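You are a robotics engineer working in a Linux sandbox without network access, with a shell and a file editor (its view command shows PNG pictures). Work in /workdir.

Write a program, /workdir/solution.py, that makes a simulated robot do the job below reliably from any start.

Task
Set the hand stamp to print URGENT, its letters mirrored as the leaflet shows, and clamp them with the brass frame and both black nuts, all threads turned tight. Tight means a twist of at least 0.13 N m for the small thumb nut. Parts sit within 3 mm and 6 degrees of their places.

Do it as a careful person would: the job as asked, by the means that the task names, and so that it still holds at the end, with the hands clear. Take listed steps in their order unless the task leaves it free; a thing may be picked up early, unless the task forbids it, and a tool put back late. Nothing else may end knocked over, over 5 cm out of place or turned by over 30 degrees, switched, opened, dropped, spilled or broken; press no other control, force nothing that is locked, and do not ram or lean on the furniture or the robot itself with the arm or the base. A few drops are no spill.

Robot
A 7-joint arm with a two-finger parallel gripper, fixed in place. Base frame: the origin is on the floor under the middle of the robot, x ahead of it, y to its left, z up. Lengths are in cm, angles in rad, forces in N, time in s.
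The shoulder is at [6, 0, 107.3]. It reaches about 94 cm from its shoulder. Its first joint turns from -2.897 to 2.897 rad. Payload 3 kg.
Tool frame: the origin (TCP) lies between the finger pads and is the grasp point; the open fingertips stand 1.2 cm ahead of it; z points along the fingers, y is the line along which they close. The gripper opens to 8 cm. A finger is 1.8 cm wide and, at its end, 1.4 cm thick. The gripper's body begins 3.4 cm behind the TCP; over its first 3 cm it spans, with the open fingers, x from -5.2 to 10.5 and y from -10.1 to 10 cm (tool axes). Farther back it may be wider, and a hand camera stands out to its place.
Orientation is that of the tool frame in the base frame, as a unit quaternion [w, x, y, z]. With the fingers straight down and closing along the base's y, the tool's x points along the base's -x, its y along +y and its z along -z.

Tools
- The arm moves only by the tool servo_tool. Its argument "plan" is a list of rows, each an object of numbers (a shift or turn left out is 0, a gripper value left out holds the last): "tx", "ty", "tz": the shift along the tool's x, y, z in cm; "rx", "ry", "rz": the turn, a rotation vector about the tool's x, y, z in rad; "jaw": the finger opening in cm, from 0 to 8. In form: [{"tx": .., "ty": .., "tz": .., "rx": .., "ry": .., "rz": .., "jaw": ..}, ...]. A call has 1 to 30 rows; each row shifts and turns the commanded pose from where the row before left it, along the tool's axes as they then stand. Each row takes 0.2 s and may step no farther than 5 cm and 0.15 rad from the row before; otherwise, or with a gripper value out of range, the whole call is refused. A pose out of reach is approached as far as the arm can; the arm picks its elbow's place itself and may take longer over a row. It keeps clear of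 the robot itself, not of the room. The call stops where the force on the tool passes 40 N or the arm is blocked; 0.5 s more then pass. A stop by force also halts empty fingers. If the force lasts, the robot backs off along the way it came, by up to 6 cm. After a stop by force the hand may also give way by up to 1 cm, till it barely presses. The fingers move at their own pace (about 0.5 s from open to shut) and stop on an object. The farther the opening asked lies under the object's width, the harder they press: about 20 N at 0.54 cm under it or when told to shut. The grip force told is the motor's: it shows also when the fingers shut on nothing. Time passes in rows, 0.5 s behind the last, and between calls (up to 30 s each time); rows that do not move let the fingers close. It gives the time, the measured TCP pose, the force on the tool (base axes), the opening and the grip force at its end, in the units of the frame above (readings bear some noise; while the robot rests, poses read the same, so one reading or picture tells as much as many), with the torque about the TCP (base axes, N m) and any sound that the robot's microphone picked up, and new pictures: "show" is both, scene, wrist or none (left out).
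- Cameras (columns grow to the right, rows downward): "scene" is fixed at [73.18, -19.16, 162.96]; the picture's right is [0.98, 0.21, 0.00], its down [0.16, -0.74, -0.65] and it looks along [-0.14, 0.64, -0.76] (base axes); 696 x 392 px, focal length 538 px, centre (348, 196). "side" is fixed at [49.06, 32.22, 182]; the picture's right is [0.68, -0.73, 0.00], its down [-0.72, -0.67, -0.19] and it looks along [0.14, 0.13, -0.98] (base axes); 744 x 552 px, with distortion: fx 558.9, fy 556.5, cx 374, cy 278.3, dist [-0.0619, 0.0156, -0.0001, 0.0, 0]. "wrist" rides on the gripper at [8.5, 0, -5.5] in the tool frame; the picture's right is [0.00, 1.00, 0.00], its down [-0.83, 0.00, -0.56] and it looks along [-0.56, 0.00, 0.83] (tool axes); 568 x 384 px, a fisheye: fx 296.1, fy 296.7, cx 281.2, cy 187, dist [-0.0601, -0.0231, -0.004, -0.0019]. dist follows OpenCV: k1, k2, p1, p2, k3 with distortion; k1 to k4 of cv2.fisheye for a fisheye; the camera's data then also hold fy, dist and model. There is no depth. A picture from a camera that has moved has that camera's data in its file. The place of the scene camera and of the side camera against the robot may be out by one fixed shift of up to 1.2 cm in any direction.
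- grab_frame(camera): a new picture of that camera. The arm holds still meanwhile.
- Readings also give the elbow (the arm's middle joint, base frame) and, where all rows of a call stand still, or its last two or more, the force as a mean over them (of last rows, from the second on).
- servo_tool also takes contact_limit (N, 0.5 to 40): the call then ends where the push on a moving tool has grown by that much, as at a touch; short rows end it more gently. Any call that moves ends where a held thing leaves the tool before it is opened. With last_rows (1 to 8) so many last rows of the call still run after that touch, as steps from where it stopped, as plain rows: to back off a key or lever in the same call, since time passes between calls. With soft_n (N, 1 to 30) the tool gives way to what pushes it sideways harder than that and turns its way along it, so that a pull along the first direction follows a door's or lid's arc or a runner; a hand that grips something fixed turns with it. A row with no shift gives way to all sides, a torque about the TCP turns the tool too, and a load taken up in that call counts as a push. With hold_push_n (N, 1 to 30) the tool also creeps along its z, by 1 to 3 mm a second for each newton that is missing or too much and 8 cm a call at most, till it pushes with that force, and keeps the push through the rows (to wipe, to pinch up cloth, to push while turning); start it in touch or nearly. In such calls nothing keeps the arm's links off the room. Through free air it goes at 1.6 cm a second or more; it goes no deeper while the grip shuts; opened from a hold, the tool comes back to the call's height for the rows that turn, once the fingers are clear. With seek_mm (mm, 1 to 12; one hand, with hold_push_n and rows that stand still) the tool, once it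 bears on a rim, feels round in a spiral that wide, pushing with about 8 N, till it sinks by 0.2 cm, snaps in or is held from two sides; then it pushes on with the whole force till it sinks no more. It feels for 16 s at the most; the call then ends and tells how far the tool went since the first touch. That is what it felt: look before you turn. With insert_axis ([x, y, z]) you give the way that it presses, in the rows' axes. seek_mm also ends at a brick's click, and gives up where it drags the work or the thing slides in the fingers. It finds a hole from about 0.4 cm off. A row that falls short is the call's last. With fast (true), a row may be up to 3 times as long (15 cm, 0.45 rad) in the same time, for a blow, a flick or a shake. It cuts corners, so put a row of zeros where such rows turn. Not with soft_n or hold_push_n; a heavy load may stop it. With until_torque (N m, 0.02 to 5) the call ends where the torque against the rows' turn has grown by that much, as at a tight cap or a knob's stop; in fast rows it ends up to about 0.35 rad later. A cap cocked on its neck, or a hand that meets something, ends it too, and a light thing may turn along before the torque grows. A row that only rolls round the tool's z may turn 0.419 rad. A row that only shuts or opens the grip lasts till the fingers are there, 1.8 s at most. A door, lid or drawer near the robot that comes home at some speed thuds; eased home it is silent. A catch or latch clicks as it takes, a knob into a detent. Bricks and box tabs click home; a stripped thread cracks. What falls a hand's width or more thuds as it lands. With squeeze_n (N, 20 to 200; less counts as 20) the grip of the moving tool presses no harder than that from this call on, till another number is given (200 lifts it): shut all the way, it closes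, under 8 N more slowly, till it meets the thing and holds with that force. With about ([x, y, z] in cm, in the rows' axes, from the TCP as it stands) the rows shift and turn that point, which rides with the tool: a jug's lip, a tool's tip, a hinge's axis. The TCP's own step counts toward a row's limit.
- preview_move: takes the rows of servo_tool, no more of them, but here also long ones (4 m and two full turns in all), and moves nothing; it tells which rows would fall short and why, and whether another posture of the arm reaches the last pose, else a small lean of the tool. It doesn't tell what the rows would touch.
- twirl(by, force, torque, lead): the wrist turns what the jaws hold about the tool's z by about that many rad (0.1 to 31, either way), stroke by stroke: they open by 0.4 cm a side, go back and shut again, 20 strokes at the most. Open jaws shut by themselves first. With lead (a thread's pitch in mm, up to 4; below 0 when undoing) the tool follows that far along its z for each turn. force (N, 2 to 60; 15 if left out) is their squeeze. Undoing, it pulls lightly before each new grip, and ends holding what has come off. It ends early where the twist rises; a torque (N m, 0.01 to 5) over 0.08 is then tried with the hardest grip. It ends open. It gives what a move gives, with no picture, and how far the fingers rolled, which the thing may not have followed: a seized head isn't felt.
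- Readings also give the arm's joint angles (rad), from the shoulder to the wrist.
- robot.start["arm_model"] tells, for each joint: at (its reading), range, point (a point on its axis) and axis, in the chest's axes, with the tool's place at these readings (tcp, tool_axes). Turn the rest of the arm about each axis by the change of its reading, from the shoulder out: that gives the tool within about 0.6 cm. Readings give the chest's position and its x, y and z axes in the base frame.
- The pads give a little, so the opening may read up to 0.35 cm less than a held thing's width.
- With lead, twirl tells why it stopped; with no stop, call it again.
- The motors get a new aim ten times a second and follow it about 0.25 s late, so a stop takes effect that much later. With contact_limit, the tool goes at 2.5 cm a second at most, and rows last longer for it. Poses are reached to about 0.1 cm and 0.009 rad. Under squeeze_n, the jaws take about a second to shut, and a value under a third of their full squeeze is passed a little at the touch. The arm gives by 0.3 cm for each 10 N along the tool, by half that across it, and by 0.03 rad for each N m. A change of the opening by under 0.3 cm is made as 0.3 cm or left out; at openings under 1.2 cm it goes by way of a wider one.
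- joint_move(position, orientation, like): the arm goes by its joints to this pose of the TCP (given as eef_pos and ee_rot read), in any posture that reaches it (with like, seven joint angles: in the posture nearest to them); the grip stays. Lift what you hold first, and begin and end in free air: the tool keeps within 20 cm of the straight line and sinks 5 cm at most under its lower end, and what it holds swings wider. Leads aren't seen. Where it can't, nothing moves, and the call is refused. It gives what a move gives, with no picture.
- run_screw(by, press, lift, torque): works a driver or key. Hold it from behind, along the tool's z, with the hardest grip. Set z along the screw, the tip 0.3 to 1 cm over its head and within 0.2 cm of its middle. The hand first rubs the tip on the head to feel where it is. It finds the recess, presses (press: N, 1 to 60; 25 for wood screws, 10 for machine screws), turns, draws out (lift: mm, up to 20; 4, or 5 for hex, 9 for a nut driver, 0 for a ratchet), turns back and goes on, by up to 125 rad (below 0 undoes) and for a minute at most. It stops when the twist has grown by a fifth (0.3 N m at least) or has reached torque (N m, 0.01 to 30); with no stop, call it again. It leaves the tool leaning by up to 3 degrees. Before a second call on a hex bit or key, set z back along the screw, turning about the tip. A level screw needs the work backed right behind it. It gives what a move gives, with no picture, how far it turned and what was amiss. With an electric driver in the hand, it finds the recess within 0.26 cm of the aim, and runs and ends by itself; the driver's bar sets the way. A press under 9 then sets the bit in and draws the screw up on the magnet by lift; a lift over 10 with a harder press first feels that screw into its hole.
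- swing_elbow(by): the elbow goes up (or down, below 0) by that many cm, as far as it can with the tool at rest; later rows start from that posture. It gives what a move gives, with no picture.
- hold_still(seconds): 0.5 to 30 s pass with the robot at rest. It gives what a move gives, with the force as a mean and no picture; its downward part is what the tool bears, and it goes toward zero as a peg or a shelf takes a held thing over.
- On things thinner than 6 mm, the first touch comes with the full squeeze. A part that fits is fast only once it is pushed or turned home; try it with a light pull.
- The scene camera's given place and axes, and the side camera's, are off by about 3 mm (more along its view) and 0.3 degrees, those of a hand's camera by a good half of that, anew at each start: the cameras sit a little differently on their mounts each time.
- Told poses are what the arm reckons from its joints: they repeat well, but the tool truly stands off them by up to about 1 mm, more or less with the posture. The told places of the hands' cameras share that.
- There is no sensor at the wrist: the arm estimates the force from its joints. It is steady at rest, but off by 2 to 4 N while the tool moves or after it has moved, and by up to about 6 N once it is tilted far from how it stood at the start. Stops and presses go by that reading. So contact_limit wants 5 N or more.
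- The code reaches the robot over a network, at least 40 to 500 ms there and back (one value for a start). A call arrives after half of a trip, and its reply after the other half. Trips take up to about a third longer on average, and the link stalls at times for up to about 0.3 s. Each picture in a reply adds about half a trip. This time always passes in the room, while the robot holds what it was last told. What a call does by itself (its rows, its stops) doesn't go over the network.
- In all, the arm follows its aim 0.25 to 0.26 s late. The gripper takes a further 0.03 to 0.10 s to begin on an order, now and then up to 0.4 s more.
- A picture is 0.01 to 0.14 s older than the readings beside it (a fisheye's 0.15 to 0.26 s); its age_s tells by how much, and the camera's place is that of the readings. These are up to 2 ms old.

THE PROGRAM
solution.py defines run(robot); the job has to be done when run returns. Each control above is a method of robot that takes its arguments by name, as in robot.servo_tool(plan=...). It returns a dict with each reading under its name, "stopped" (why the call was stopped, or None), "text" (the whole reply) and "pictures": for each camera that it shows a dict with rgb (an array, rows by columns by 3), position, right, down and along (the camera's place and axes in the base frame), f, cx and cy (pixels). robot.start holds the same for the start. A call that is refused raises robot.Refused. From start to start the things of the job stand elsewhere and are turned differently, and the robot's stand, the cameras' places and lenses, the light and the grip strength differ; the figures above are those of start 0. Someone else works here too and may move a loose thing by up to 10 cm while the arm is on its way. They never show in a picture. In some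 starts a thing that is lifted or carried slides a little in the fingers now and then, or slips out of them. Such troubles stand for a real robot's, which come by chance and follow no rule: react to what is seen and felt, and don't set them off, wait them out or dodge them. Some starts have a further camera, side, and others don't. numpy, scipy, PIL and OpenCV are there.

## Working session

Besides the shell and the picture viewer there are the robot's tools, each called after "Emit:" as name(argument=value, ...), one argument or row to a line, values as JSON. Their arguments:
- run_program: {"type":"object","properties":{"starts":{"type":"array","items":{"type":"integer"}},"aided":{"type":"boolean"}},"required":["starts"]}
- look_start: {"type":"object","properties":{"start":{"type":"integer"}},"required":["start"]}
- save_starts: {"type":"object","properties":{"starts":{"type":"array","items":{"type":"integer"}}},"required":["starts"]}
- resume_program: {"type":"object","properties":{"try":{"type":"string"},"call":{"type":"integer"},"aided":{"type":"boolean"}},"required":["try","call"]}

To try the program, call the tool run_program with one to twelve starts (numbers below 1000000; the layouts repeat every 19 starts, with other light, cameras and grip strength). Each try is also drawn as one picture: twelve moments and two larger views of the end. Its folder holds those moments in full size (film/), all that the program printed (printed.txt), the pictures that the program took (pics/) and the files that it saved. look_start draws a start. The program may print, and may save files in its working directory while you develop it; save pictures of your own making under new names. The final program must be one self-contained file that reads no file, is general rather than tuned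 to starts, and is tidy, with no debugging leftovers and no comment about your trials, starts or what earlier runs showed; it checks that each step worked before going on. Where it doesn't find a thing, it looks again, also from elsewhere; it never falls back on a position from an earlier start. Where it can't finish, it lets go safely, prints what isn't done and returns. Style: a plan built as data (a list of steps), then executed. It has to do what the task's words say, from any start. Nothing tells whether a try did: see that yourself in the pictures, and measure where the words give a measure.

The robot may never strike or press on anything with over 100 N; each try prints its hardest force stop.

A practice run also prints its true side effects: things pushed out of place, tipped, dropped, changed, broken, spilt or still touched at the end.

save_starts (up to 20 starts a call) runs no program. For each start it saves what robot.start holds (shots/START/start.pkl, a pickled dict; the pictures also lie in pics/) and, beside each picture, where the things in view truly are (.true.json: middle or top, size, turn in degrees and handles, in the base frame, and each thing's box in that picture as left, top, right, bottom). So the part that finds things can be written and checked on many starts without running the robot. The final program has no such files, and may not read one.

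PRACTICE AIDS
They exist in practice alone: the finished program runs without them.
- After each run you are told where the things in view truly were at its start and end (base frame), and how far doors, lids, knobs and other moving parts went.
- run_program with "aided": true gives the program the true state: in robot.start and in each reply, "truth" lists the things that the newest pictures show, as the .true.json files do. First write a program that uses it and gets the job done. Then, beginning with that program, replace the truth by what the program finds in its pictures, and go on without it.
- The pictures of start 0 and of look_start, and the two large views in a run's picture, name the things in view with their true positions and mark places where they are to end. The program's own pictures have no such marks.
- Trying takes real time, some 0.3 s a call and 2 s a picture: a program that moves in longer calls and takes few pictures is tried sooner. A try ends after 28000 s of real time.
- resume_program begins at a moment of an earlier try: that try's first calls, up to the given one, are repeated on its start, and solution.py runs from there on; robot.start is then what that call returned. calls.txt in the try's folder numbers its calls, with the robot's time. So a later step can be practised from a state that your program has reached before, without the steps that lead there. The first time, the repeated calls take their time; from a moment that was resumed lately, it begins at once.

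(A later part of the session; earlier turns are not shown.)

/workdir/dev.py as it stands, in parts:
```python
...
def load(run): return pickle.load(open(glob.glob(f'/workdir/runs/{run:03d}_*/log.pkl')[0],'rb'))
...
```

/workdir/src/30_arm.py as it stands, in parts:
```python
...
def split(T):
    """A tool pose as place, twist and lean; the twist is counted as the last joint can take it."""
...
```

```bash
cd /workdir && cat > /tmp/s1.py <<'EOF'
import pickle,glob,collections
C=collections.Counter(); bad=[]
for p in sorted(glob.glob('/workdir/runs/0*/ev.pkl')):
    try: E=pickle.load(open(p,'rb'))
    except Exception: continue
    g=None
    for k,e in enumerate(E):
        if e[3]=='take' and isinstance(e[4],str): g=e[4:6]
        if e[3]=='release' and g and len(g[0])==1 and e[4][2]>-2:
            along='yaw90' in g[1] or 'yaw-90' in g[1]
            lean=g[1].split('lean')[1].split()[0] if along else ''
            nxt=[q for q in E[k+1:k+8] if q[3] in('TROUBLE','take','shift') and q[2]==e[2]]
            t=nxt[0][4][6:] if nxt and nxt[0][3]=='TROUBLE' else 'ok'
            C[(g[0],along,t[:18])]+=1
            if t!='ok': bad.append((p.split('/')[-2],g[0],lean,e[4],t[:22]))
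for k in sorted(C): print(k,C[k])
for b in bad: print(*b)
EOF
python3 /tmp/s1.py; sed -n '/^def find_leaning/,$p' src/40_find.py
```

```text
('E', False, 'ok') 47
('E', True, 'has not dropped in') 3
('E', True, 'is not at its plac') 2
('E', True, 'ok') 43
('G', False, 'ok') 41
('G', True, 'ok') 48
('N', False, 'ok') 45
('N', True, 'ok') 45
('R', False, 'ok') 56
('R', True, 'ok') 33
('T', False, 'ok') 55
('T', True, 'ok') 33
('U', False, 'ok') 51
('U', True, 'ok') 39
069_start226 E 20 [-1.14, 0.07, 0.23, 0.29, 0.06, 0.01] has not dropped into p
069_start226 E 20 [-1.12, -0.03, 0.18, -0.06, 0.2, -0.2] has not dropped into p
069_start226 E 20 [-1.14, -0.0, 0.27, 0.15, 0.17, -0.16] has not dropped into p
069_start226 E 20 [-1.1, -0.01, 0.22, 0.02, -0.06, -0.1] is not at its place
077_start245 E 35 [-1.06, 0.03, 0.2, 0.24, -0.03, 0.02] is not at its place
def find_leaning(view, kind, floor):
    """The poses, the best first, in which a block may stand or lean on a stretch of floor."""
    points = grid(raised(floor, GLYPH_HEIGHT), 9, 1, 1).reshape(-1, 3)
    readings = sorted((read_letter(view, point, [kind]) for point in points[view.sees(points)]), key=lambda r: -r[0])
    fits = [fit(kind.outlines, T, [view], FREE, (5, 4, 3, 2, 2)) for score, _, T in readings[:6] if score > 0.5]
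    return [(kind, T) for T, share in sorted(fits, key=lambda f: -f[1]) if share > 0.85]


def likeness(view, kind, points):
    """How much more like a part than like the table the points look: up to 1, and down to -1 for red."""
    uv, seen = view.project(points), view.sees(points)
    if seen.sum() < 50:
        return np.zeros(seen.shape, np.float32)
    wood, pale = (tone - np.median(tone[seen]) for tone in (view.sample('wood', uv), view.sample('pale', uv)))
    return np.float32(seen * (np.clip(-wood / 40, 0, 1) if kind is NUT else np.clip(pale / 12, -1, 1) * (wood > -40)))


def silhouette(kind, T, eye, points):
    """What likeness would give for a fallen part at a pose."""
    hidden = [box.hides(eye, 2 * points - eye) for box in kind.boxes(T)]
    if kind.upright is NUT:
        return np.float32(np.any(hidden, 0))
    body = hidden[0] | hidden[1]
    faces_eye = kind.boxes(T)[2].local(eye)[2] > 0
    return np.float32(np.where(hidden[2] & (faces_eye | ~body), -0.6, body))


def match_fallen(view, kinds, point, yaws):
    """How well, by which way of lying and in which pose a fallen part explains what is seen over a point."""
    middle = point + (0, 0, 1.1)
    x, y, z = view.place - middle
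    points = grid(at(*middle, np.arctan2(y, x)) @ pose(turn=(0, np.arctan2(np.hypot(x, y), z), 0)), 3.0, 3.0, 0.1)
    image = cv2.GaussianBlur(likeness(view, kinds[0].upright, points), (0, 0), 0.8)
    matches = []
    for kind, yaw in itertools.product(kinds, yaws):
        stencil = cv2.GaussianBlur(silhouette(kind, at(*point, yaw), view.place, points[8:-8, 8:-8]), (0, 0), 0.8)
        _, score, _, (col, row) = cv2.minMaxLoc(cv2.matchTemplate(image, stencil, cv2.TM_CCOEFF_NORMED))
        matches.append((score, kind, yaw, points[row + 22, col + 22]))
    score, kind, yaw, seen = max(matches, key=lambda match: match[0])
    return score, kind, at(*view.on_plane(view.project(seen), middle[2])[:2], point[2], yaw)
```

```bash
cd /workdir && wc -l src/*.py && cat src/50_bench.py
```

```text
  128 src/10_geom.py
  198 src/20_view.py
   22 src/25_calib.py
  138 src/30_arm.py
  213 src/35_parts.py
  158 src/40_find.py
  196 src/50_bench.py
  337 src/60_hand.py
  338 src/70_job.py
   51 src/90_run.py
   82 src/dbg.py
 1861 total


# ---------------------------------------------------------------- the bench

CELL = 0.4
HAND_SKIN = np.vstack([box.skin(3) for box in HAND + STALK])
STAND_SKIN = np.vstack([box.skin(0.5) for box in STAND])


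def leaflet_box(foot, width=LEAFLET_WIDTH):
    """The leaflet with the room behind it, from the middle of its foot."""
    return Box((-width / 2, width / 2), (0, 10), (-5, LEAFLET_HEIGHT), foot @ pose(turn=(-LEAFLET_LEAN, 0, 0)))


class Bench:
    """What the pictures have shown of the table and the things on it."""

    def __init__(self, holder):
        self.holder = holder
        self.parts = []
        self.map_frame = holder @ at(0, -6, -HOLDER_HEIGHT)
        self.cells = grid(self.map_frame, 46, 32, CELL)
        self.wood, self.paper = np.zeros((2, *self.cells.shape[:2]))
        self.leaflet = leaflet_box(holder @ at(0, 4, -HOLDER_HEIGHT), 70)
        self.clutter = np.zeros((0, 3))
        self.leads = {}         # where a part of a kind was glimpsed or last held
        self.heading = 0.0      # of the part that was last set down

    def local(self, T):
        return inv(self.holder) @ T

    def on_table(self, x, y):
        return self.holder @ at(x, y, -HOLDER_HEIGHT)

    def boxes(self, parts):
        return [box for part in parts for box in part.kind.boxes(part.pose)]

    def loose(self, kind):
        return [part for part in self.parts if not part.fitted and kind in (part.kind, part.kind.upright)]

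    def fitted(self):
        return [part for part in self.parts if part.fitted]

    def forget(self, part):
        self.parts = [other for other in self.parts if other is not part]

    def past_stand(self, view):
        return view.behind([box.moved(self.holder) for box in STAND] + self.boxes(self.fitted()))

    def chart(self, view):
        """Adds what a view shows of bare wood, clutter and the leaflet."""
        view = self.past_stand(view)
        seen = np.linalg.norm(self.cells - view.place, axis=-1) < 2.2 * (view.place[2] - TABLE)
        seen &= view.sees(self.cells)
        x, y, _ = np.moveaxis(put(inv(self.holder), self.cells), 2, 0)
        front = seen & (np.abs(x) < 24) & (np.abs(y + 14) < 14)
        if front.sum() < 500:
            return
        wood, red = (ndimage.uniform_filter(view.sample(tone, view.project(self.cells)), 2) for tone in ('wood', 'red'))
        wood, red = wood - np.median(wood[front]), red - np.median(red[front])
        self.wood += seen & (np.abs(wood) < 14) & (np.abs(red) < 9)
        self.paper += seen & (wood < -22)
        unknown = ndimage.binary_opening(self.wood == 0, np.ones((6, 6))) & (np.abs(x) > 15) & (y > -29) & (y < 4)
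        self.clutter = self.cells[::2, ::2][unknown[::2, ::2]] + (0, 0, 6.5)
        self.place_leaflet((np.abs(x) < 22) & (y > 2))

    def place_leaflet(self, allowed):
        """Looks for the line where the leaflet's paper meets the wood."""
        evidence = (self.paper - self.wood) / np.maximum(self.paper + self.wood, 1)
        best = 0.35
        for yaw in np.arange(-30, 31, 1.5) * DEG:
            x, y, _ = np.moveaxis(grid(at(yaw=-yaw), 24, 14, CELL), 2, 0)
            strip = (np.abs(x) < LEAFLET_WIDTH / 2 + 2) & (np.abs(y) < 1.6)
            paper = strip & (np.abs(x) < LEAFLET_WIDTH / 2) & (y > 0)
            kernel = (2.0 * paper - strip) / strip.sum()
            score = allowed * cv2.filter2D(evidence, -1, kernel, borderType=cv2.BORDER_CONSTANT)
            if score.max() > best:
                best = score.max()
                self.leaflet = leaflet_box(at(*self.cells.reshape(-1, 3)[score.argmax()], yaw_of(self.map_frame) + yaw))

    def scan(self, view, with_frame=True):
        """Notes the loose parts that a view shows on the table."""
        view = self.past_stand(view).behind([self.leaflet])
        for kind, T in [*find_letters(view), *find_nuts(view), *(find_frame(view) if with_frame else ())]:
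            distance = np.linalg.norm(view.place - T[:3, 3])
            known = [part for part in self.loose(kind) if kind is not NUT or apart(part.pose, T) < 1.5]
            if not is_whole(view, kind, T):
                self.leads[kind] = T[:3, 3]
            elif not known:
                self.parts.append(Part(kind, T, seen_from=distance))
                if kind is FRAME and T[2, 3] > TABLE + 0.6 * REST_HEIGHT and not self.loose(FRAME_REST):
                    self.parts.append(Part(FRAME_REST, level(T, TABLE)))
            elif distance < known[0].seen_from or apart(known[0].pose, T) > 0.8:
                known[0].kind, known[0].pose, known[0].seen_from = kind, T, distance

    def scan_holder(self, view, kind):
        """Notes a part of a kind that lies astray on the holder."""
        for floor in (self.holder, raised(self.holder, 1.4)):
            found = (find_frame(view, floor[2, 3]) if kind is FRAME else
                     find_nuts(view, floor[2, 3], (1, 1, 1, 0, 0, 0)) if kind is NUT else
                     find_leaning(view, kind, floor))
            for _, T in found:
                over_holder = (np.abs(self.local(T)[:3, 3]) < (10, 2.6, 2.5)).all()
                known = any(apart(T, part.pose) < 1 for part in self.parts if kind is not FRAME)
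                if over_holder and not known and is_whole(view, kind, T):
                    if kind is NUT:
                        T = level(T, min(self.holder[2, 3] + np.array(NUT_LEVELS), key=lambda z: abs(z - T[2, 3])))
                    self.parts.append(Part(kind, T))
                    return

    def past_all(self, view, skip=()):
        """A view without the places that the known things cover."""
        boxes = self.boxes(part for part in self.parts if part not in skip and part.kind is not FRAME_REST)
        return self.past_stand(view).behind([self.leaflet] + [box.grown(0.15) for box in boxes])

    def strangers(self, view, kind):
        """Points of the table where an unknown thing lies that looks somewhat like a fallen part of a kind."""
        view, points = self.past_all(view), self.cells + (0, 0, 1.1)
        near = np.linalg.norm(points - view.place, axis=-1) < 1.7 * (view.place[2] - TABLE)
        near &= ndimage.binary_closing(self.wood > 0, np.ones((10, 10)))
        like = np.zeros(near.shape)
        like[near] = likeness(view, kind, points[near])
        blobs = [blob for blob in patches(ndimage.uniform_filter(like, 3) > 0.6, 3) if len(blob) < 90]
        matches = [match_fallen(view, fallen_kinds(kind), self.cells[blob[:, 1], blob[:, 0]].mean(0), STENCIL_YAWS[::3])
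                   for blob in sorted(blobs, key=len, reverse=True)[:12]]
        points = [T[:3, 3] for score, _, T in sorted(matches, key=lambda match: -match[0]) if score > 0.5]
        return [point for point in points if not self.in_clutter(point)]

    def in_clutter(self, point):
        """Whether more of the table is covered about a point than a small part would cover."""
        about = np.linalg.norm((self.cells - point)[..., :2], axis=-1) < 4
        beside_stand = abs(put(inv(self.holder), point)[0]) > 15
        return beside_stand and (self.wood[about] == 0).sum() * CELL ** 2 > 12

    def scan_fallen(self, view, kind, point):
        """Notes a part of a kind that has fallen over at a point; a nut's top is taken to face as it was set down."""
        yaws = self.heading + STENCIL_YAWS[:30] - np.pi / 2 if kind is NUT else STENCIL_YAWS
        score, lying, T = match_fallen(self.past_all(view), fallen_kinds(kind), point, yaws)
        if score > (0.85 if kind is NUT else 0.68):
            self.parts.append(Part(lying, T, seen_from=np.inf))

    def obstacles(self, skip=()):
        return np.vstack([put(self.holder, STAND_SKIN)]
                         + [put(part.pose, part.kind.skin) for part in self.parts if part not in skip])

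    def clearance(self, T, gap, points, cargo=()):
        """How far the hand at a pose, with what it carries, stays from the points, the leaflet and the table."""
        skin = put(T, HAND_SKIN)
        least = min(self.leaflet.distance(skin).min() - 0.7, skin[:, 2].min() - TABLE - 0.3)
        points = (points - T[:3, 3]) @ T[:3, :3]
        for box in HAND + STALK + fingers(gap) + list(cargo):
            near = points[(np.abs(points - box.T[:3, 3]) < np.abs(box.T[:3, :3]) @ box.half + 1.5).all(1)]
            least = min(least, box.distance(near).min(initial=1.5))
        return least

    def allows(self, T, gap, skip=(), margin=0.25):
        return within_reach(T) and self.clearance(T, gap, self.obstacles(skip)) > margin

    def overhang(self, T):
        """A price for the hand's reaching over clutter of unknown height."""
        points = put(inv(T), self.clutter)
        return min(3.0, 0.15 * sum((box.distance(points) < 0.7).sum() for box in HAND + STALK))

    def is_free(self, kind, T, skip, margin=2.5):
        """Whether a part at this pose would stand on bare wood, with room round it."""
        x, y, _ = put(inv(self.map_frame) @ T, kind.skin[::7]).T
        bare = ndimage.distance_transform_edt(self.wood > 0) * CELL
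        room = ndimage.map_coordinates(bare, [y / CELL + len(bare) // 2, x / CELL + bare.shape[1] // 2], order=0)
        return room.min() > margin - 1 and kind.distance(T, self.obstacles(skip)) > margin

    def ways(self, A, B, gap, cargo):
        """Clear ways from one tool pose to another, the lowest first."""
        points = np.vstack([self.obstacles(), self.clutter])

        def forward(T, depth):
            """The pose drawn in front of the holder."""
            return self.holder @ at(y=min(0, -depth - self.local(T)[1, 3])) @ self.local(T)

        def clear(P, Q):
            upright = np.allclose(P[:2], Q[:2], atol=1e-6) and np.allclose(P[:3, :3], Q[:3, :3], atol=1e-6)
            return upright or all(stretch(T) < 71 and self.clearance(T, gap, points, cargo) > 0.3
                                  for T in between(P, Q, 1.5, 0.15))

        for height, depth in itertools.product((6, 8, 11, 15, 20, 26), (-20, 9, 17, 25)):
            ends = [raised(T, max(0, TABLE + height - T[2, 3])) for T in (A, B)]
            inner = [forward(T, depth) for T in ends]
            if cargo and depth > 0:
                inner[1:] = [raised(inner[1], TABLE + height - inner[1][2, 3]), inner[1]]
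            elif cargo and abs(ends[1][2, 3] - ends[0][2, 3]) > 3:
                continue
            way = [A]
            for T in (ends[0], *inner, ends[1], B):
                if not np.allclose(T, way[-1], atol=0.02):
                    way.append(T)
            if all(clear(P, Q) for P, Q in zip(way, way[1:])):
                yield way[1:] or [B]
```

```bash
cd /workdir && cat src/35_parts.py src/40_find.py
```

```text
# ---------------------------------------------------------------- the things of the job

# The blocks' widths and the corners of their raised, mirrored letters (x, y in 0.1 mm).
LETTERS = {
    'U': (1.8, [[-77, 75, -77, -17, -70, -39, -51, -60, -17, -73, 17, -73, 51, -60, 70, -39, 77, -17, 77, 75,
                 49, 75, 49, -19, 38, -34, 16, -45, -16, -45, -38, -34, -49, -19, -49, 75]]),
    'R': (1.7, [[72, 74, -11, 74, -40, 68, -64, 50, -72, 26, -61, 2, -33, -16, -19, -14, -71, -74, -37, -74,
                 13, -19, 44, -19, 44, -74, 72, -74], [44, 46, 44, 9, -18, 9, -47, 27, -19, 46]]),
    'G': (1.9, [[-82, 8, -81, -30, -64, -54, -30, -72, 12, -74, 51, -62, 76, -36, 82, 5, 74, 40, 46, 65, 6, 75,
                 -35, 70, -70, 49, -53, 29, -19, 46, 17, 46, 45, 33, 54, 12, 51, -27, 26, -44, -11, -47,
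                 -38, -37, -48, -22, -3, -20, -3, 8]]),
    'E': (1.5, [[-61, 75, -61, 47, 32, 47, 32, 17, -46, 17, -46, -11, 32, -11, 32, -47, -61, -47, -61, -75,
                 61, -75, 61, 75]]),
    'N': (2.0, [[-86, 74, -86, -74, -62, -74, 59, 36, 59, -74, 86, -74, 86, 74, 62, 74, -59, -36, -59, 74]]),
    'T': (1.6, [[-67, 75, -67, 47, -14, 47, -14, -75, 14, -75, 14, 47, 67, 47, 67, 75]]),
    'F': (1.4, [[-55, 75, -55, 47, 28, 47, 28, 15, -41, 15, -41, -13, 28, -13, 28, -75, 55, -75, 55, 75]]),
    'C': (1.8, [[-55, -58, -20, -73, 15, -73, 48, -58, 68, -32, 71, 4, 66, 36, 42, 62, 7, 75, -30, 72, -67, 48,
                 -49, 32, -14, 49, 21, 44, 41, 27, 44, -1, 40, -28, 18, -44, -11, -48, -34, -41]]),
}
WORD = 'URGENT'

# The holder's frame lies in the middle of its top face, x to the right and y away from the robot.
TABLE = 74.0
HOLDER_HEIGHT = 8.2
CHANNEL_END, CHANNEL_DEPTH = 5.3, 0.8
STUD_X, STUD_HEIGHT = 7.95, 1.2
FRAME_THICKNESS, NUT_HEIGHT = 0.4, 1.0
NUT_LEVELS = (FRAME_THICKNESS, STUD_HEIGHT - 0.35, 1.6)     # on the frame, a stud's tip or the letters
HOLDER_FACE = Outline([rectangle(9.3, 1.8)], 0, 'blue')
STAND = [Box((-9.3, 9.3), (-1.8, 1.8), (-0.6, 0)),
         Box((-10.4, 10.4), (-2.9, 2.9), (-HOLDER_HEIGHT, -0.6)),
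         Box((-12.3, 12.3), (-1.5, 1.5), (-HOLDER_HEIGHT, -6.5))]
STAND += [Box((x - 0.2, x + 0.2), (-0.2, 0.2), (0, STUD_HEIGHT)) for x in (-STUD_X, STUD_X)]
LEAFLET_WIDTH, LEAFLET_HEIGHT, LEAFLET_LEAN = 42.0, 29.7, 26 * DEG

PAD = grid(pose((0, 0, 0.3), (np.pi / 2, 0, 0)), 0.9, 0.9, 0.05).reshape(-1, 3)


def pinch(point, bite, yaw, lean=0.0):
    """The tool pose whose pads reach down by bite below a point and are centred there (angles in degrees)."""
    T = at(yaw=yaw * DEG) @ pose(turn=(0, lean * DEG, 0)) @ DOWN
    pad = put(T, PAD)
    low = pad[:, 2].min()
    middle = pad[pad[:, 2] < low + bite].mean(0)
    return pose(point - np.r_[middle[:2], low + bite]) @ T


PLAY = 1.2      # how much wider than a part the fingers open round it
TIPPING = 70 * DEG


@dataclass(eq=False)
class Grip:
    """A tool pose in a part's frame, with the part's width between the pads."""
    tool: np.ndarray
    width: float
    cost: float = 0.0
    across: bool = True     # the fingers close across the holder
    skew: tuple = (0, 0, 0)  # the turn that they give the part as they close

    def turned(self, P):
        """The pose that a part at P has once it is gripped."""
        return P @ pose(self.tool[:3, 3], self.skew) @ pose(-self.tool[:3, 3])

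    @property
    def opening(self):
        return self.width + PLAY + min(1.0, 3 * np.linalg.norm(self.skew))


@dataclass(eq=False)
class Kind:
    """The make of a part; its frame lies in the middle of its underside."""
    name: str
    shape: list
    outlines: list
    turns: tuple            # the turns that leave it looking the same
    grips: list             # with which it can be fitted
    rough_grips: list       # with which it can only be moved on the table
    least_share: float = 0.4    # of its edges that must agree with a picture
    spread: tuple = FLAT
    upright: 'Kind' = None  # what it is once it is stood up again, if it has fallen over

    def skin(self):
        return np.vstack([box.skin(0.4) for box in self.shape])

    def boxes(self, T):
        return [box.moved(T) for box in self.shape]

    def distance(self, T, points):
        return min(box.distance(points).min() for box in self.boxes(T))


@dataclass(eq=False)
class Part:
    kind: Kind
    pose: np.ndarray
    fitted: bool = False
    seen_from: float = 0.0
    turns: float = 0.0      # that a nut has been given on its stud
    seated: bool = False    # it has resisted being turned back
    backed_off: int = 0     # how often it has not
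    twists: tuple = ()      # that it has borne without turning
    upside_down: bool = False   # a nut looks the same either way up, but has its thread at one end only

    @property
    def twist(self):
        return np.mean(self.twists[-3:]) if self.twists else 0.0

    @property
    def tipping_grips(self):
        """The grips for turning the part toward upright; none if it is upright."""
        return self.kind.grips if self.kind.upright else NUT_TIPPING if self.upside_down else []


def rough_grips(top, bite, widths):
    """Grips from all sides on a small part; the skew ones turn it into line as they close."""
    grips = []
    yaws, leans, skews, rolls = (0, 90, 180, 270), (0, 20, 40, -15), (0, -15, 15, -30, 30, 44), (0, -9, 9)
    for yaw, lean, skew, roll in itertools.product(yaws, leans, skews, rolls):
        turn = turn_of(at(yaw=(yaw + skew) * DEG) @ pose(turn=(roll * DEG, 0, 0)) @ at(yaw=-yaw * DEG))
        cost = max(lean / 40, -lean / 10) + abs(skew) / 15 + abs(roll) / 5
        grips.append(Grip(pinch((0, 0, top), bite, yaw, lean), widths[yaw % 180 == 0], cost, skew=turn))
    return grips


def tipping_grips(point, bite, width):
    """Grips from which the hand can tip a part by TIPPING so that its +x side comes up."""
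    return [Grip(pinch(point, bite, yaw, lean), width) for yaw, lean in ((0, 45), (180, -25))]


def letter_block(letter):
    width, loops = LETTERS[letter]
    xs = (-width / 2, width / 2)
    shape = [Box(xs, (-1.2, 1.2), (0, 0.8)), Box(xs, (-0.9, 0.9), (0.8, 2.2)),
             Box((0.15 - width / 2, width / 2 - 0.15), (-0.75, 0.75), (2.2, 2.4))]
    glyph = Outline([np.reshape(loop, (-1, 2)) / 100 for loop in loops], 2.4, 'red', wall=0.2, step=0.1, trim=0.06)
    grips = [Grip(pinch((min(0, width - 1.85) / 2, 0, 2.2), 0.9, yaw), 1.8) for yaw in (0, 180)]
    grips += [Grip(pinch((0, 0, 2.2), 0.66, yaw, lean), width, 1 + lean / 30, False)
              for yaw, lean in ((90, 0), (-90, 0), (-90, 20), (-90, 35))]
    turns = (0, np.pi) if letter == 'N' else (0,)
    return Kind(letter, shape, [glyph], turns, grips, rough_grips(2.2, 0.9, (width, 1.8)), 0.6)


def brass_frame():
    zs = (0, FRAME_THICKNESS)
    shape = [Box(side * np.array([5.3, 9.3]), (-1.8, 1.8), zs) for side in (-1, 1)]
    shape += [Box((-5.3, 5.3), side * np.array([0.93, 1.8]), zs) for side in (-1, 1)]
    loops = [rectangle(9.3, 1.8), rectangle(5.31, 0.93)[::-1]]
    loops += [circle(0.25, x, 8)[::-1] for x in (-STUD_X, STUD_X)]
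    grips = [Grip(pinch((x, 0, FRAME_THICKNESS), 0.8, yaw), 3.6, abs(x) / 4)
             for x in (0, -2.5, 2.5) for yaw in (0, 180)]
    grips += [Grip(pinch((x, 0, FRAME_THICKNESS), bite, yaw, lean), 4.0, cost, False)
              for lean, bite, cost in ((34, 0.65, 2), (26, 0.56, 3)) for x in (-7.3, 7.3) for yaw in (-90, 90)]
    outline = Outline(loops, FRAME_THICKNESS, 'brass')
    return Kind('frame', shape, [outline], (0, np.pi), grips, grips, 0.4, (1, 1, 0.3, 0.005, 0.01, 0.1))


def thumb_nut():
    shape = [Box((-1.07, 1.07), (-1.07, 1.07), (0, NUT_HEIGHT))]
    outlines = [Outline([circle(1.07, count=24)], NUT_HEIGHT, 'warm', -1, wall=NUT_HEIGHT),
                Outline([circle(0.27, count=12)], NUT_HEIGHT, 'blue', -1)]

    def grip(yaw, lean):
        return Grip(pinch((0, 0, NUT_HEIGHT), 0.72, yaw, lean), 2.14, max(lean / 30, -lean / 12))

    grips = [grip(*angles) for angles in ((0, 0), (90, 0), (180, 0), (255, 25), (255, 33), (255, 45))]
    rough = [grip(0, lean) for lean in (0, 12, 25, 29, 33, 38, 45, -15, -21, -26)]
    return Kind('nut', shape, outlines, tuple(np.arange(24) * 15 * DEG), grips, rough, 0.45, (1, 1, 0, 0, 0, 0))


FRAME, NUT = brass_frame(), thumb_nut()
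NUT_TIPPING = tipping_grips((0.25, 0, NUT_HEIGHT), 0.7, 2.14)
REST_HEIGHT = 1.4
REST_SHAPE = [Box(side * np.array([5.8, 7.1]), (-2.6, 2.6), (0, REST_HEIGHT)) for side in (-1, 1)]
FRAME_REST = Kind('rest', REST_SHAPE + [Box((-5.8, 5.8), (-0.6, 0.6), (0, 0.5))], [], (0,), [], [])
KINDS = {letter: letter_block(letter) for letter in LETTERS}


def fallen(kind, way, shape, tilt, yaw, grip_x, grip_width):
    """A part that has tipped over toward +x by tilt degrees; its grips are those for standing it up."""
    T = pose(turn=(0, tilt * DEG, 0)) @ at(yaw=yaw * DEG)
    points = put(T, np.vstack([box.skin(3) for box in shape]))
    low, high = points.min(0), points.max(0)
    length, width, height = high - low
    T = pose(-np.r_[(low + high)[:2] / 2, low[2]]) @ T
    bite = max(1.0, height - 0.7)
    grips = tipping_grips((grip_x, 0, height), bite, grip_width)
    turns = (0, np.pi) if way == 'face' else (0,)
    return Kind(f'{kind.name} on its {way}', [box.moved(T) for box in shape], [], turns, grips,
                rough_grips(height, bite, (length, width)), upright=kind)


@functools.cache
def fallen_kinds(kind):
    """The ways in which a part can lie after a fall."""
    if kind is FRAME:
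        return []
    if kind is NUT:
        disc = [Box((-1.0, 1.0), (-0.45, 0.45), (0, NUT_HEIGHT), at(yaw=k * np.pi / 4)) for k in range(4)]
        return [fallen(kind, 'rim', disc, 90, 0, 0.3, 2.14)]
    width = LETTERS[kind.name][0]
    return [fallen(kind, 'side', kind.shape, 90, 0, 0.7, 1.8),
            fallen(kind, 'back', kind.shape, 102, 90, 0.45, width),
            fallen(kind, 'face', kind.shape, 180, 90, 0.45, width)]


def home_of(letter):
    """A letter's pose in the holder's frame, with the row closed up to the right."""
    before = sum(LETTERS[other][0] for other in WORD[:WORD.index(letter)])
    return at(CHANNEL_END - before - LETTERS[letter][0] / 2, 0, -CHANNEL_DEPTH)


# ---------------------------------------------------------------- finding things

STENCIL_YAWS = np.arange(0, 360, 6) * DEG
GLYPH_HEIGHT = 2.35


def patches(mask, least):
    """The pixels (x, y) of each connected patch of a mask."""
    labels, _ = ndimage.label(mask, np.ones((3, 3)))
    for k, (rows, cols) in enumerate(ndimage.find_objects(labels), 1):
        y, x = np.nonzero(labels[rows, cols] == k)
        if len(x) >= least:
            yield np.c_[x + cols.start, y + rows.start]


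def spots(view, mask, z, radii, reach):
    """The middles of the mask's patches that have one of these radii on the level plane at z."""
    for pixels in patches(mask, 12):
        middle, radius = cv2.minEnclosingCircle(np.float32(view.on_plane(pixels, z)[:, :2]))
        point = np.array([*middle, z])
        ray = view.place - point
        near = np.linalg.norm(ray) < min(reach, 2 * ray[2])
        if near and radii[0] < radius < radii[1] and view.sees(grid(pose(point), 0.8, 0.8, 0.8)).all():
            yield point


def find_bars(view, tone, sign, z, span, window, count):
    """Likely poses of an 18.6 x 3.6 face at height z, with a window in it or none."""
    step = 0.3
    points = grid(at(*view.on_plane(view.centre - (0, 60), z)), span, span, step)
    image, seen = sign * view.sample(tone, view.project(points)), view.sees(points)
    image[~seen] = np.median(image[seen])
    yaws, scores = np.arange(0, 180, 4) * DEG, []
    for yaw in yaws:
        x, y, _ = np.abs(np.moveaxis(grid(at(yaw=-yaw), 11, 11, step), 2, 0))
        face = (x < 9.3) & (y < 1.8) & ~(window & (x < 5.3) & (y < 0.9))
        round_it = (x < 10.5) & (y < 2.8) & ~face
        scores.append(cv2.filter2D(image, -1, face / face.sum() - round_it / round_it.sum()))
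    best, which = np.max(scores, 0), np.argmax(scores, 0)
    for _ in range(count):
        cell = np.unravel_index(np.argmax(best), best.shape)
        yield at(*points[cell], yaws[which[cell]])
        best[np.linalg.norm(points - points[cell], axis=-1) < 6] = -np.inf


def find_holder(view, least_share):
    """The holder's pose, or None."""
    guesses = find_bars(view, 'wood', -1, TABLE + HOLDER_HEIGHT, 50, False, 4)
    fits = [fit([HOLDER_FACE], T, [view], FLAT, (8, 5, 3, 2)) for T in guesses]
    T, share = max(fits, key=lambda f: f[1])
    if share < least_share:
        return None
    return T if T[:3, 1] @ (T[:3, 3] - SHOULDER) > 0 else T @ at(yaw=np.pi)


def find_frame(view, floor=TABLE):
    """The brass frame's pose, if it lies at a height or a little above; it may be cut off by the picture's edge."""
    for T in find_bars(view, 'brass', 1, floor + 1.5, 30, True, 2):
        T, share = fit(FRAME.outlines, T @ at(z=-0.4), [view], (1, 1, 1, 0.03, 0.05, 0.1), (10, 6, 3, 2))
        if share > 0.5 and -0.6 < T[2, 3] - floor < 3:
            yield FRAME, T
            return


def is_whole(view, kind, T):
    return kind is not FRAME or view.sees(put(T, [(x, y, FRAME_THICKNESS) for x, y in rectangle(9.3, 1.8)])).sum() >= 3


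def find_nuts(view, floor=TABLE, spread=NUT.spread):
    """The poses of the nuts that lie flat at a height."""
    dark = view.over_table('wood') < -26
    if floor > TABLE:
        dark &= view.over_table('grey') < -25
    for point in spots(view, dark, floor + NUT_HEIGHT, (0.8, 1.7), 34):
        T, share = fit(NUT.outlines, at(*point[:2], floor), [view], spread)
        shows_hole = fit(NUT.outlines[1:], T, [view], NUT.spread, (2,))[1] > 0.6
        if share > NUT.least_share and (shows_hole or floor > TABLE):
            yield NUT, T


def normalised(rows):
    rows = rows - rows.mean(-1, keepdims=True)
    return rows / (np.linalg.norm(rows, axis=-1, keepdims=True) + 1e-9)


@functools.cache
def stencils(kind):
    """A block's letter at each turn, as small pictures."""
    mask = cv2.GaussianBlur(np.float32(kind.outlines[0].mask), (0, 0), 10)
    pictures = []
    for yaw in STENCIL_YAWS:
        x, y, _ = np.int32(np.moveaxis(grid(at(yaw=-yaw), 1.2, 1.2, 0.1), 2, 0) * 100 + 200).clip(0, 399)
        pictures.append(mask[y, x].ravel())
    return normalised(np.array(pictures))


def read_letter(view, point, kinds):
    """How well, by which block and in which pose the red shape at a point is matched."""
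    image = view.sample('red', view.project(grid(pose(point), 1.7, 1.7, 0.1)))
    windows = normalised(np.lib.stride_tricks.sliding_window_view(image, (25, 25)).reshape(11, 11, -1))
    scores = np.array([windows @ stencils(kind).T for kind in kinds])
    which, row, col, k = np.unravel_index(np.argmax(scores), scores.shape)
    offset = at((col - 5) * 0.1, (row - 5) * 0.1, -GLYPH_HEIGHT, STENCIL_YAWS[k])
    return scores.max(), kinds[which], pose(point) @ offset


def find_letters(view):
    """The kinds and poses of the blocks that stand upright on the table."""
    for point in spots(view, view.over_table('red') > 22, TABLE + GLYPH_HEIGHT, (0.6, 1.5), 28):
        score, kind, T = read_letter(view, point, list(KINDS.values()))
        if score > 0.8:
            T, share = fit(kind.outlines, T, [view], FLAT, (4, 3, 2, 2))
            if share > kind.least_share:
                yield kind, T


def find_leaning(view, kind, floor):
    """The poses, the best first, in which a block may stand or lean on a stretch of floor."""
    points = grid(raised(floor, GLYPH_HEIGHT), 9, 1, 1).reshape(-1, 3)
    readings = sorted((read_letter(view, point, [kind]) for point in points[view.sees(points)]), key=lambda r: -r[0])
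    fits = [fit(kind.outlines, T, [view], FREE, (5, 4, 3, 2, 2)) for score, _, T in readings[:6] if score > 0.5]
    return [(kind, T) for T, share in sorted(fits, key=lambda f: -f[1]) if share > 0.85]


def likeness(view, kind, points):
    """How much more like a part than like the table the points look: up to 1, and down to -1 for red."""
    uv, seen = view.project(points), view.sees(points)
    if seen.sum() < 50:
        return np.zeros(seen.shape, np.float32)
    wood, pale = (tone - np.median(tone[seen]) for tone in (view.sample('wood', uv), view.sample('pale', uv)))
    return np.float32(seen * (np.clip(-wood / 40, 0, 1) if kind is NUT else np.clip(pale / 12, -1, 1) * (wood > -40)))


def silhouette(kind, T, eye, points):
    """What likeness would give for a fallen part at a pose."""
    hidden = [box.hides(eye, 2 * points - eye) for box in kind.boxes(T)]
    if kind.upright is NUT:
        return np.float32(np.any(hidden, 0))
    body = hidden[0] | hidden[1]
    faces_eye = kind.boxes(T)[2].local(eye)[2] > 0
    return np.float32(np.where(hidden[2] & (faces_eye | ~body), -0.6, body))


def match_fallen(view, kinds, point, yaws):
    """How well, by which way of lying and in which pose a fallen part explains what is seen over a point."""
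    middle = point + (0, 0, 1.1)
    x, y, z = view.place - middle
    points = grid(at(*middle, np.arctan2(y, x)) @ pose(turn=(0, np.arctan2(np.hypot(x, y), z), 0)), 3.0, 3.0, 0.1)
    image = cv2.GaussianBlur(likeness(view, kinds[0].upright, points), (0, 0), 0.8)
    matches = []
    for kind, yaw in itertools.product(kinds, yaws):
        stencil = cv2.GaussianBlur(silhouette(kind, at(*point, yaw), view.place, points[8:-8, 8:-8]), (0, 0), 0.8)
        _, score, _, (col, row) = cv2.minMaxLoc(cv2.matchTemplate(image, stencil, cv2.TM_CCOEFF_NORMED))
        matches.append((score, kind, yaw, points[row + 22, col + 22]))
    score, kind, yaw, seen = max(matches, key=lambda match: match[0])
    return score, kind, at(*view.on_plane(view.project(seen), middle[2])[:2], point[2], yaw)
```

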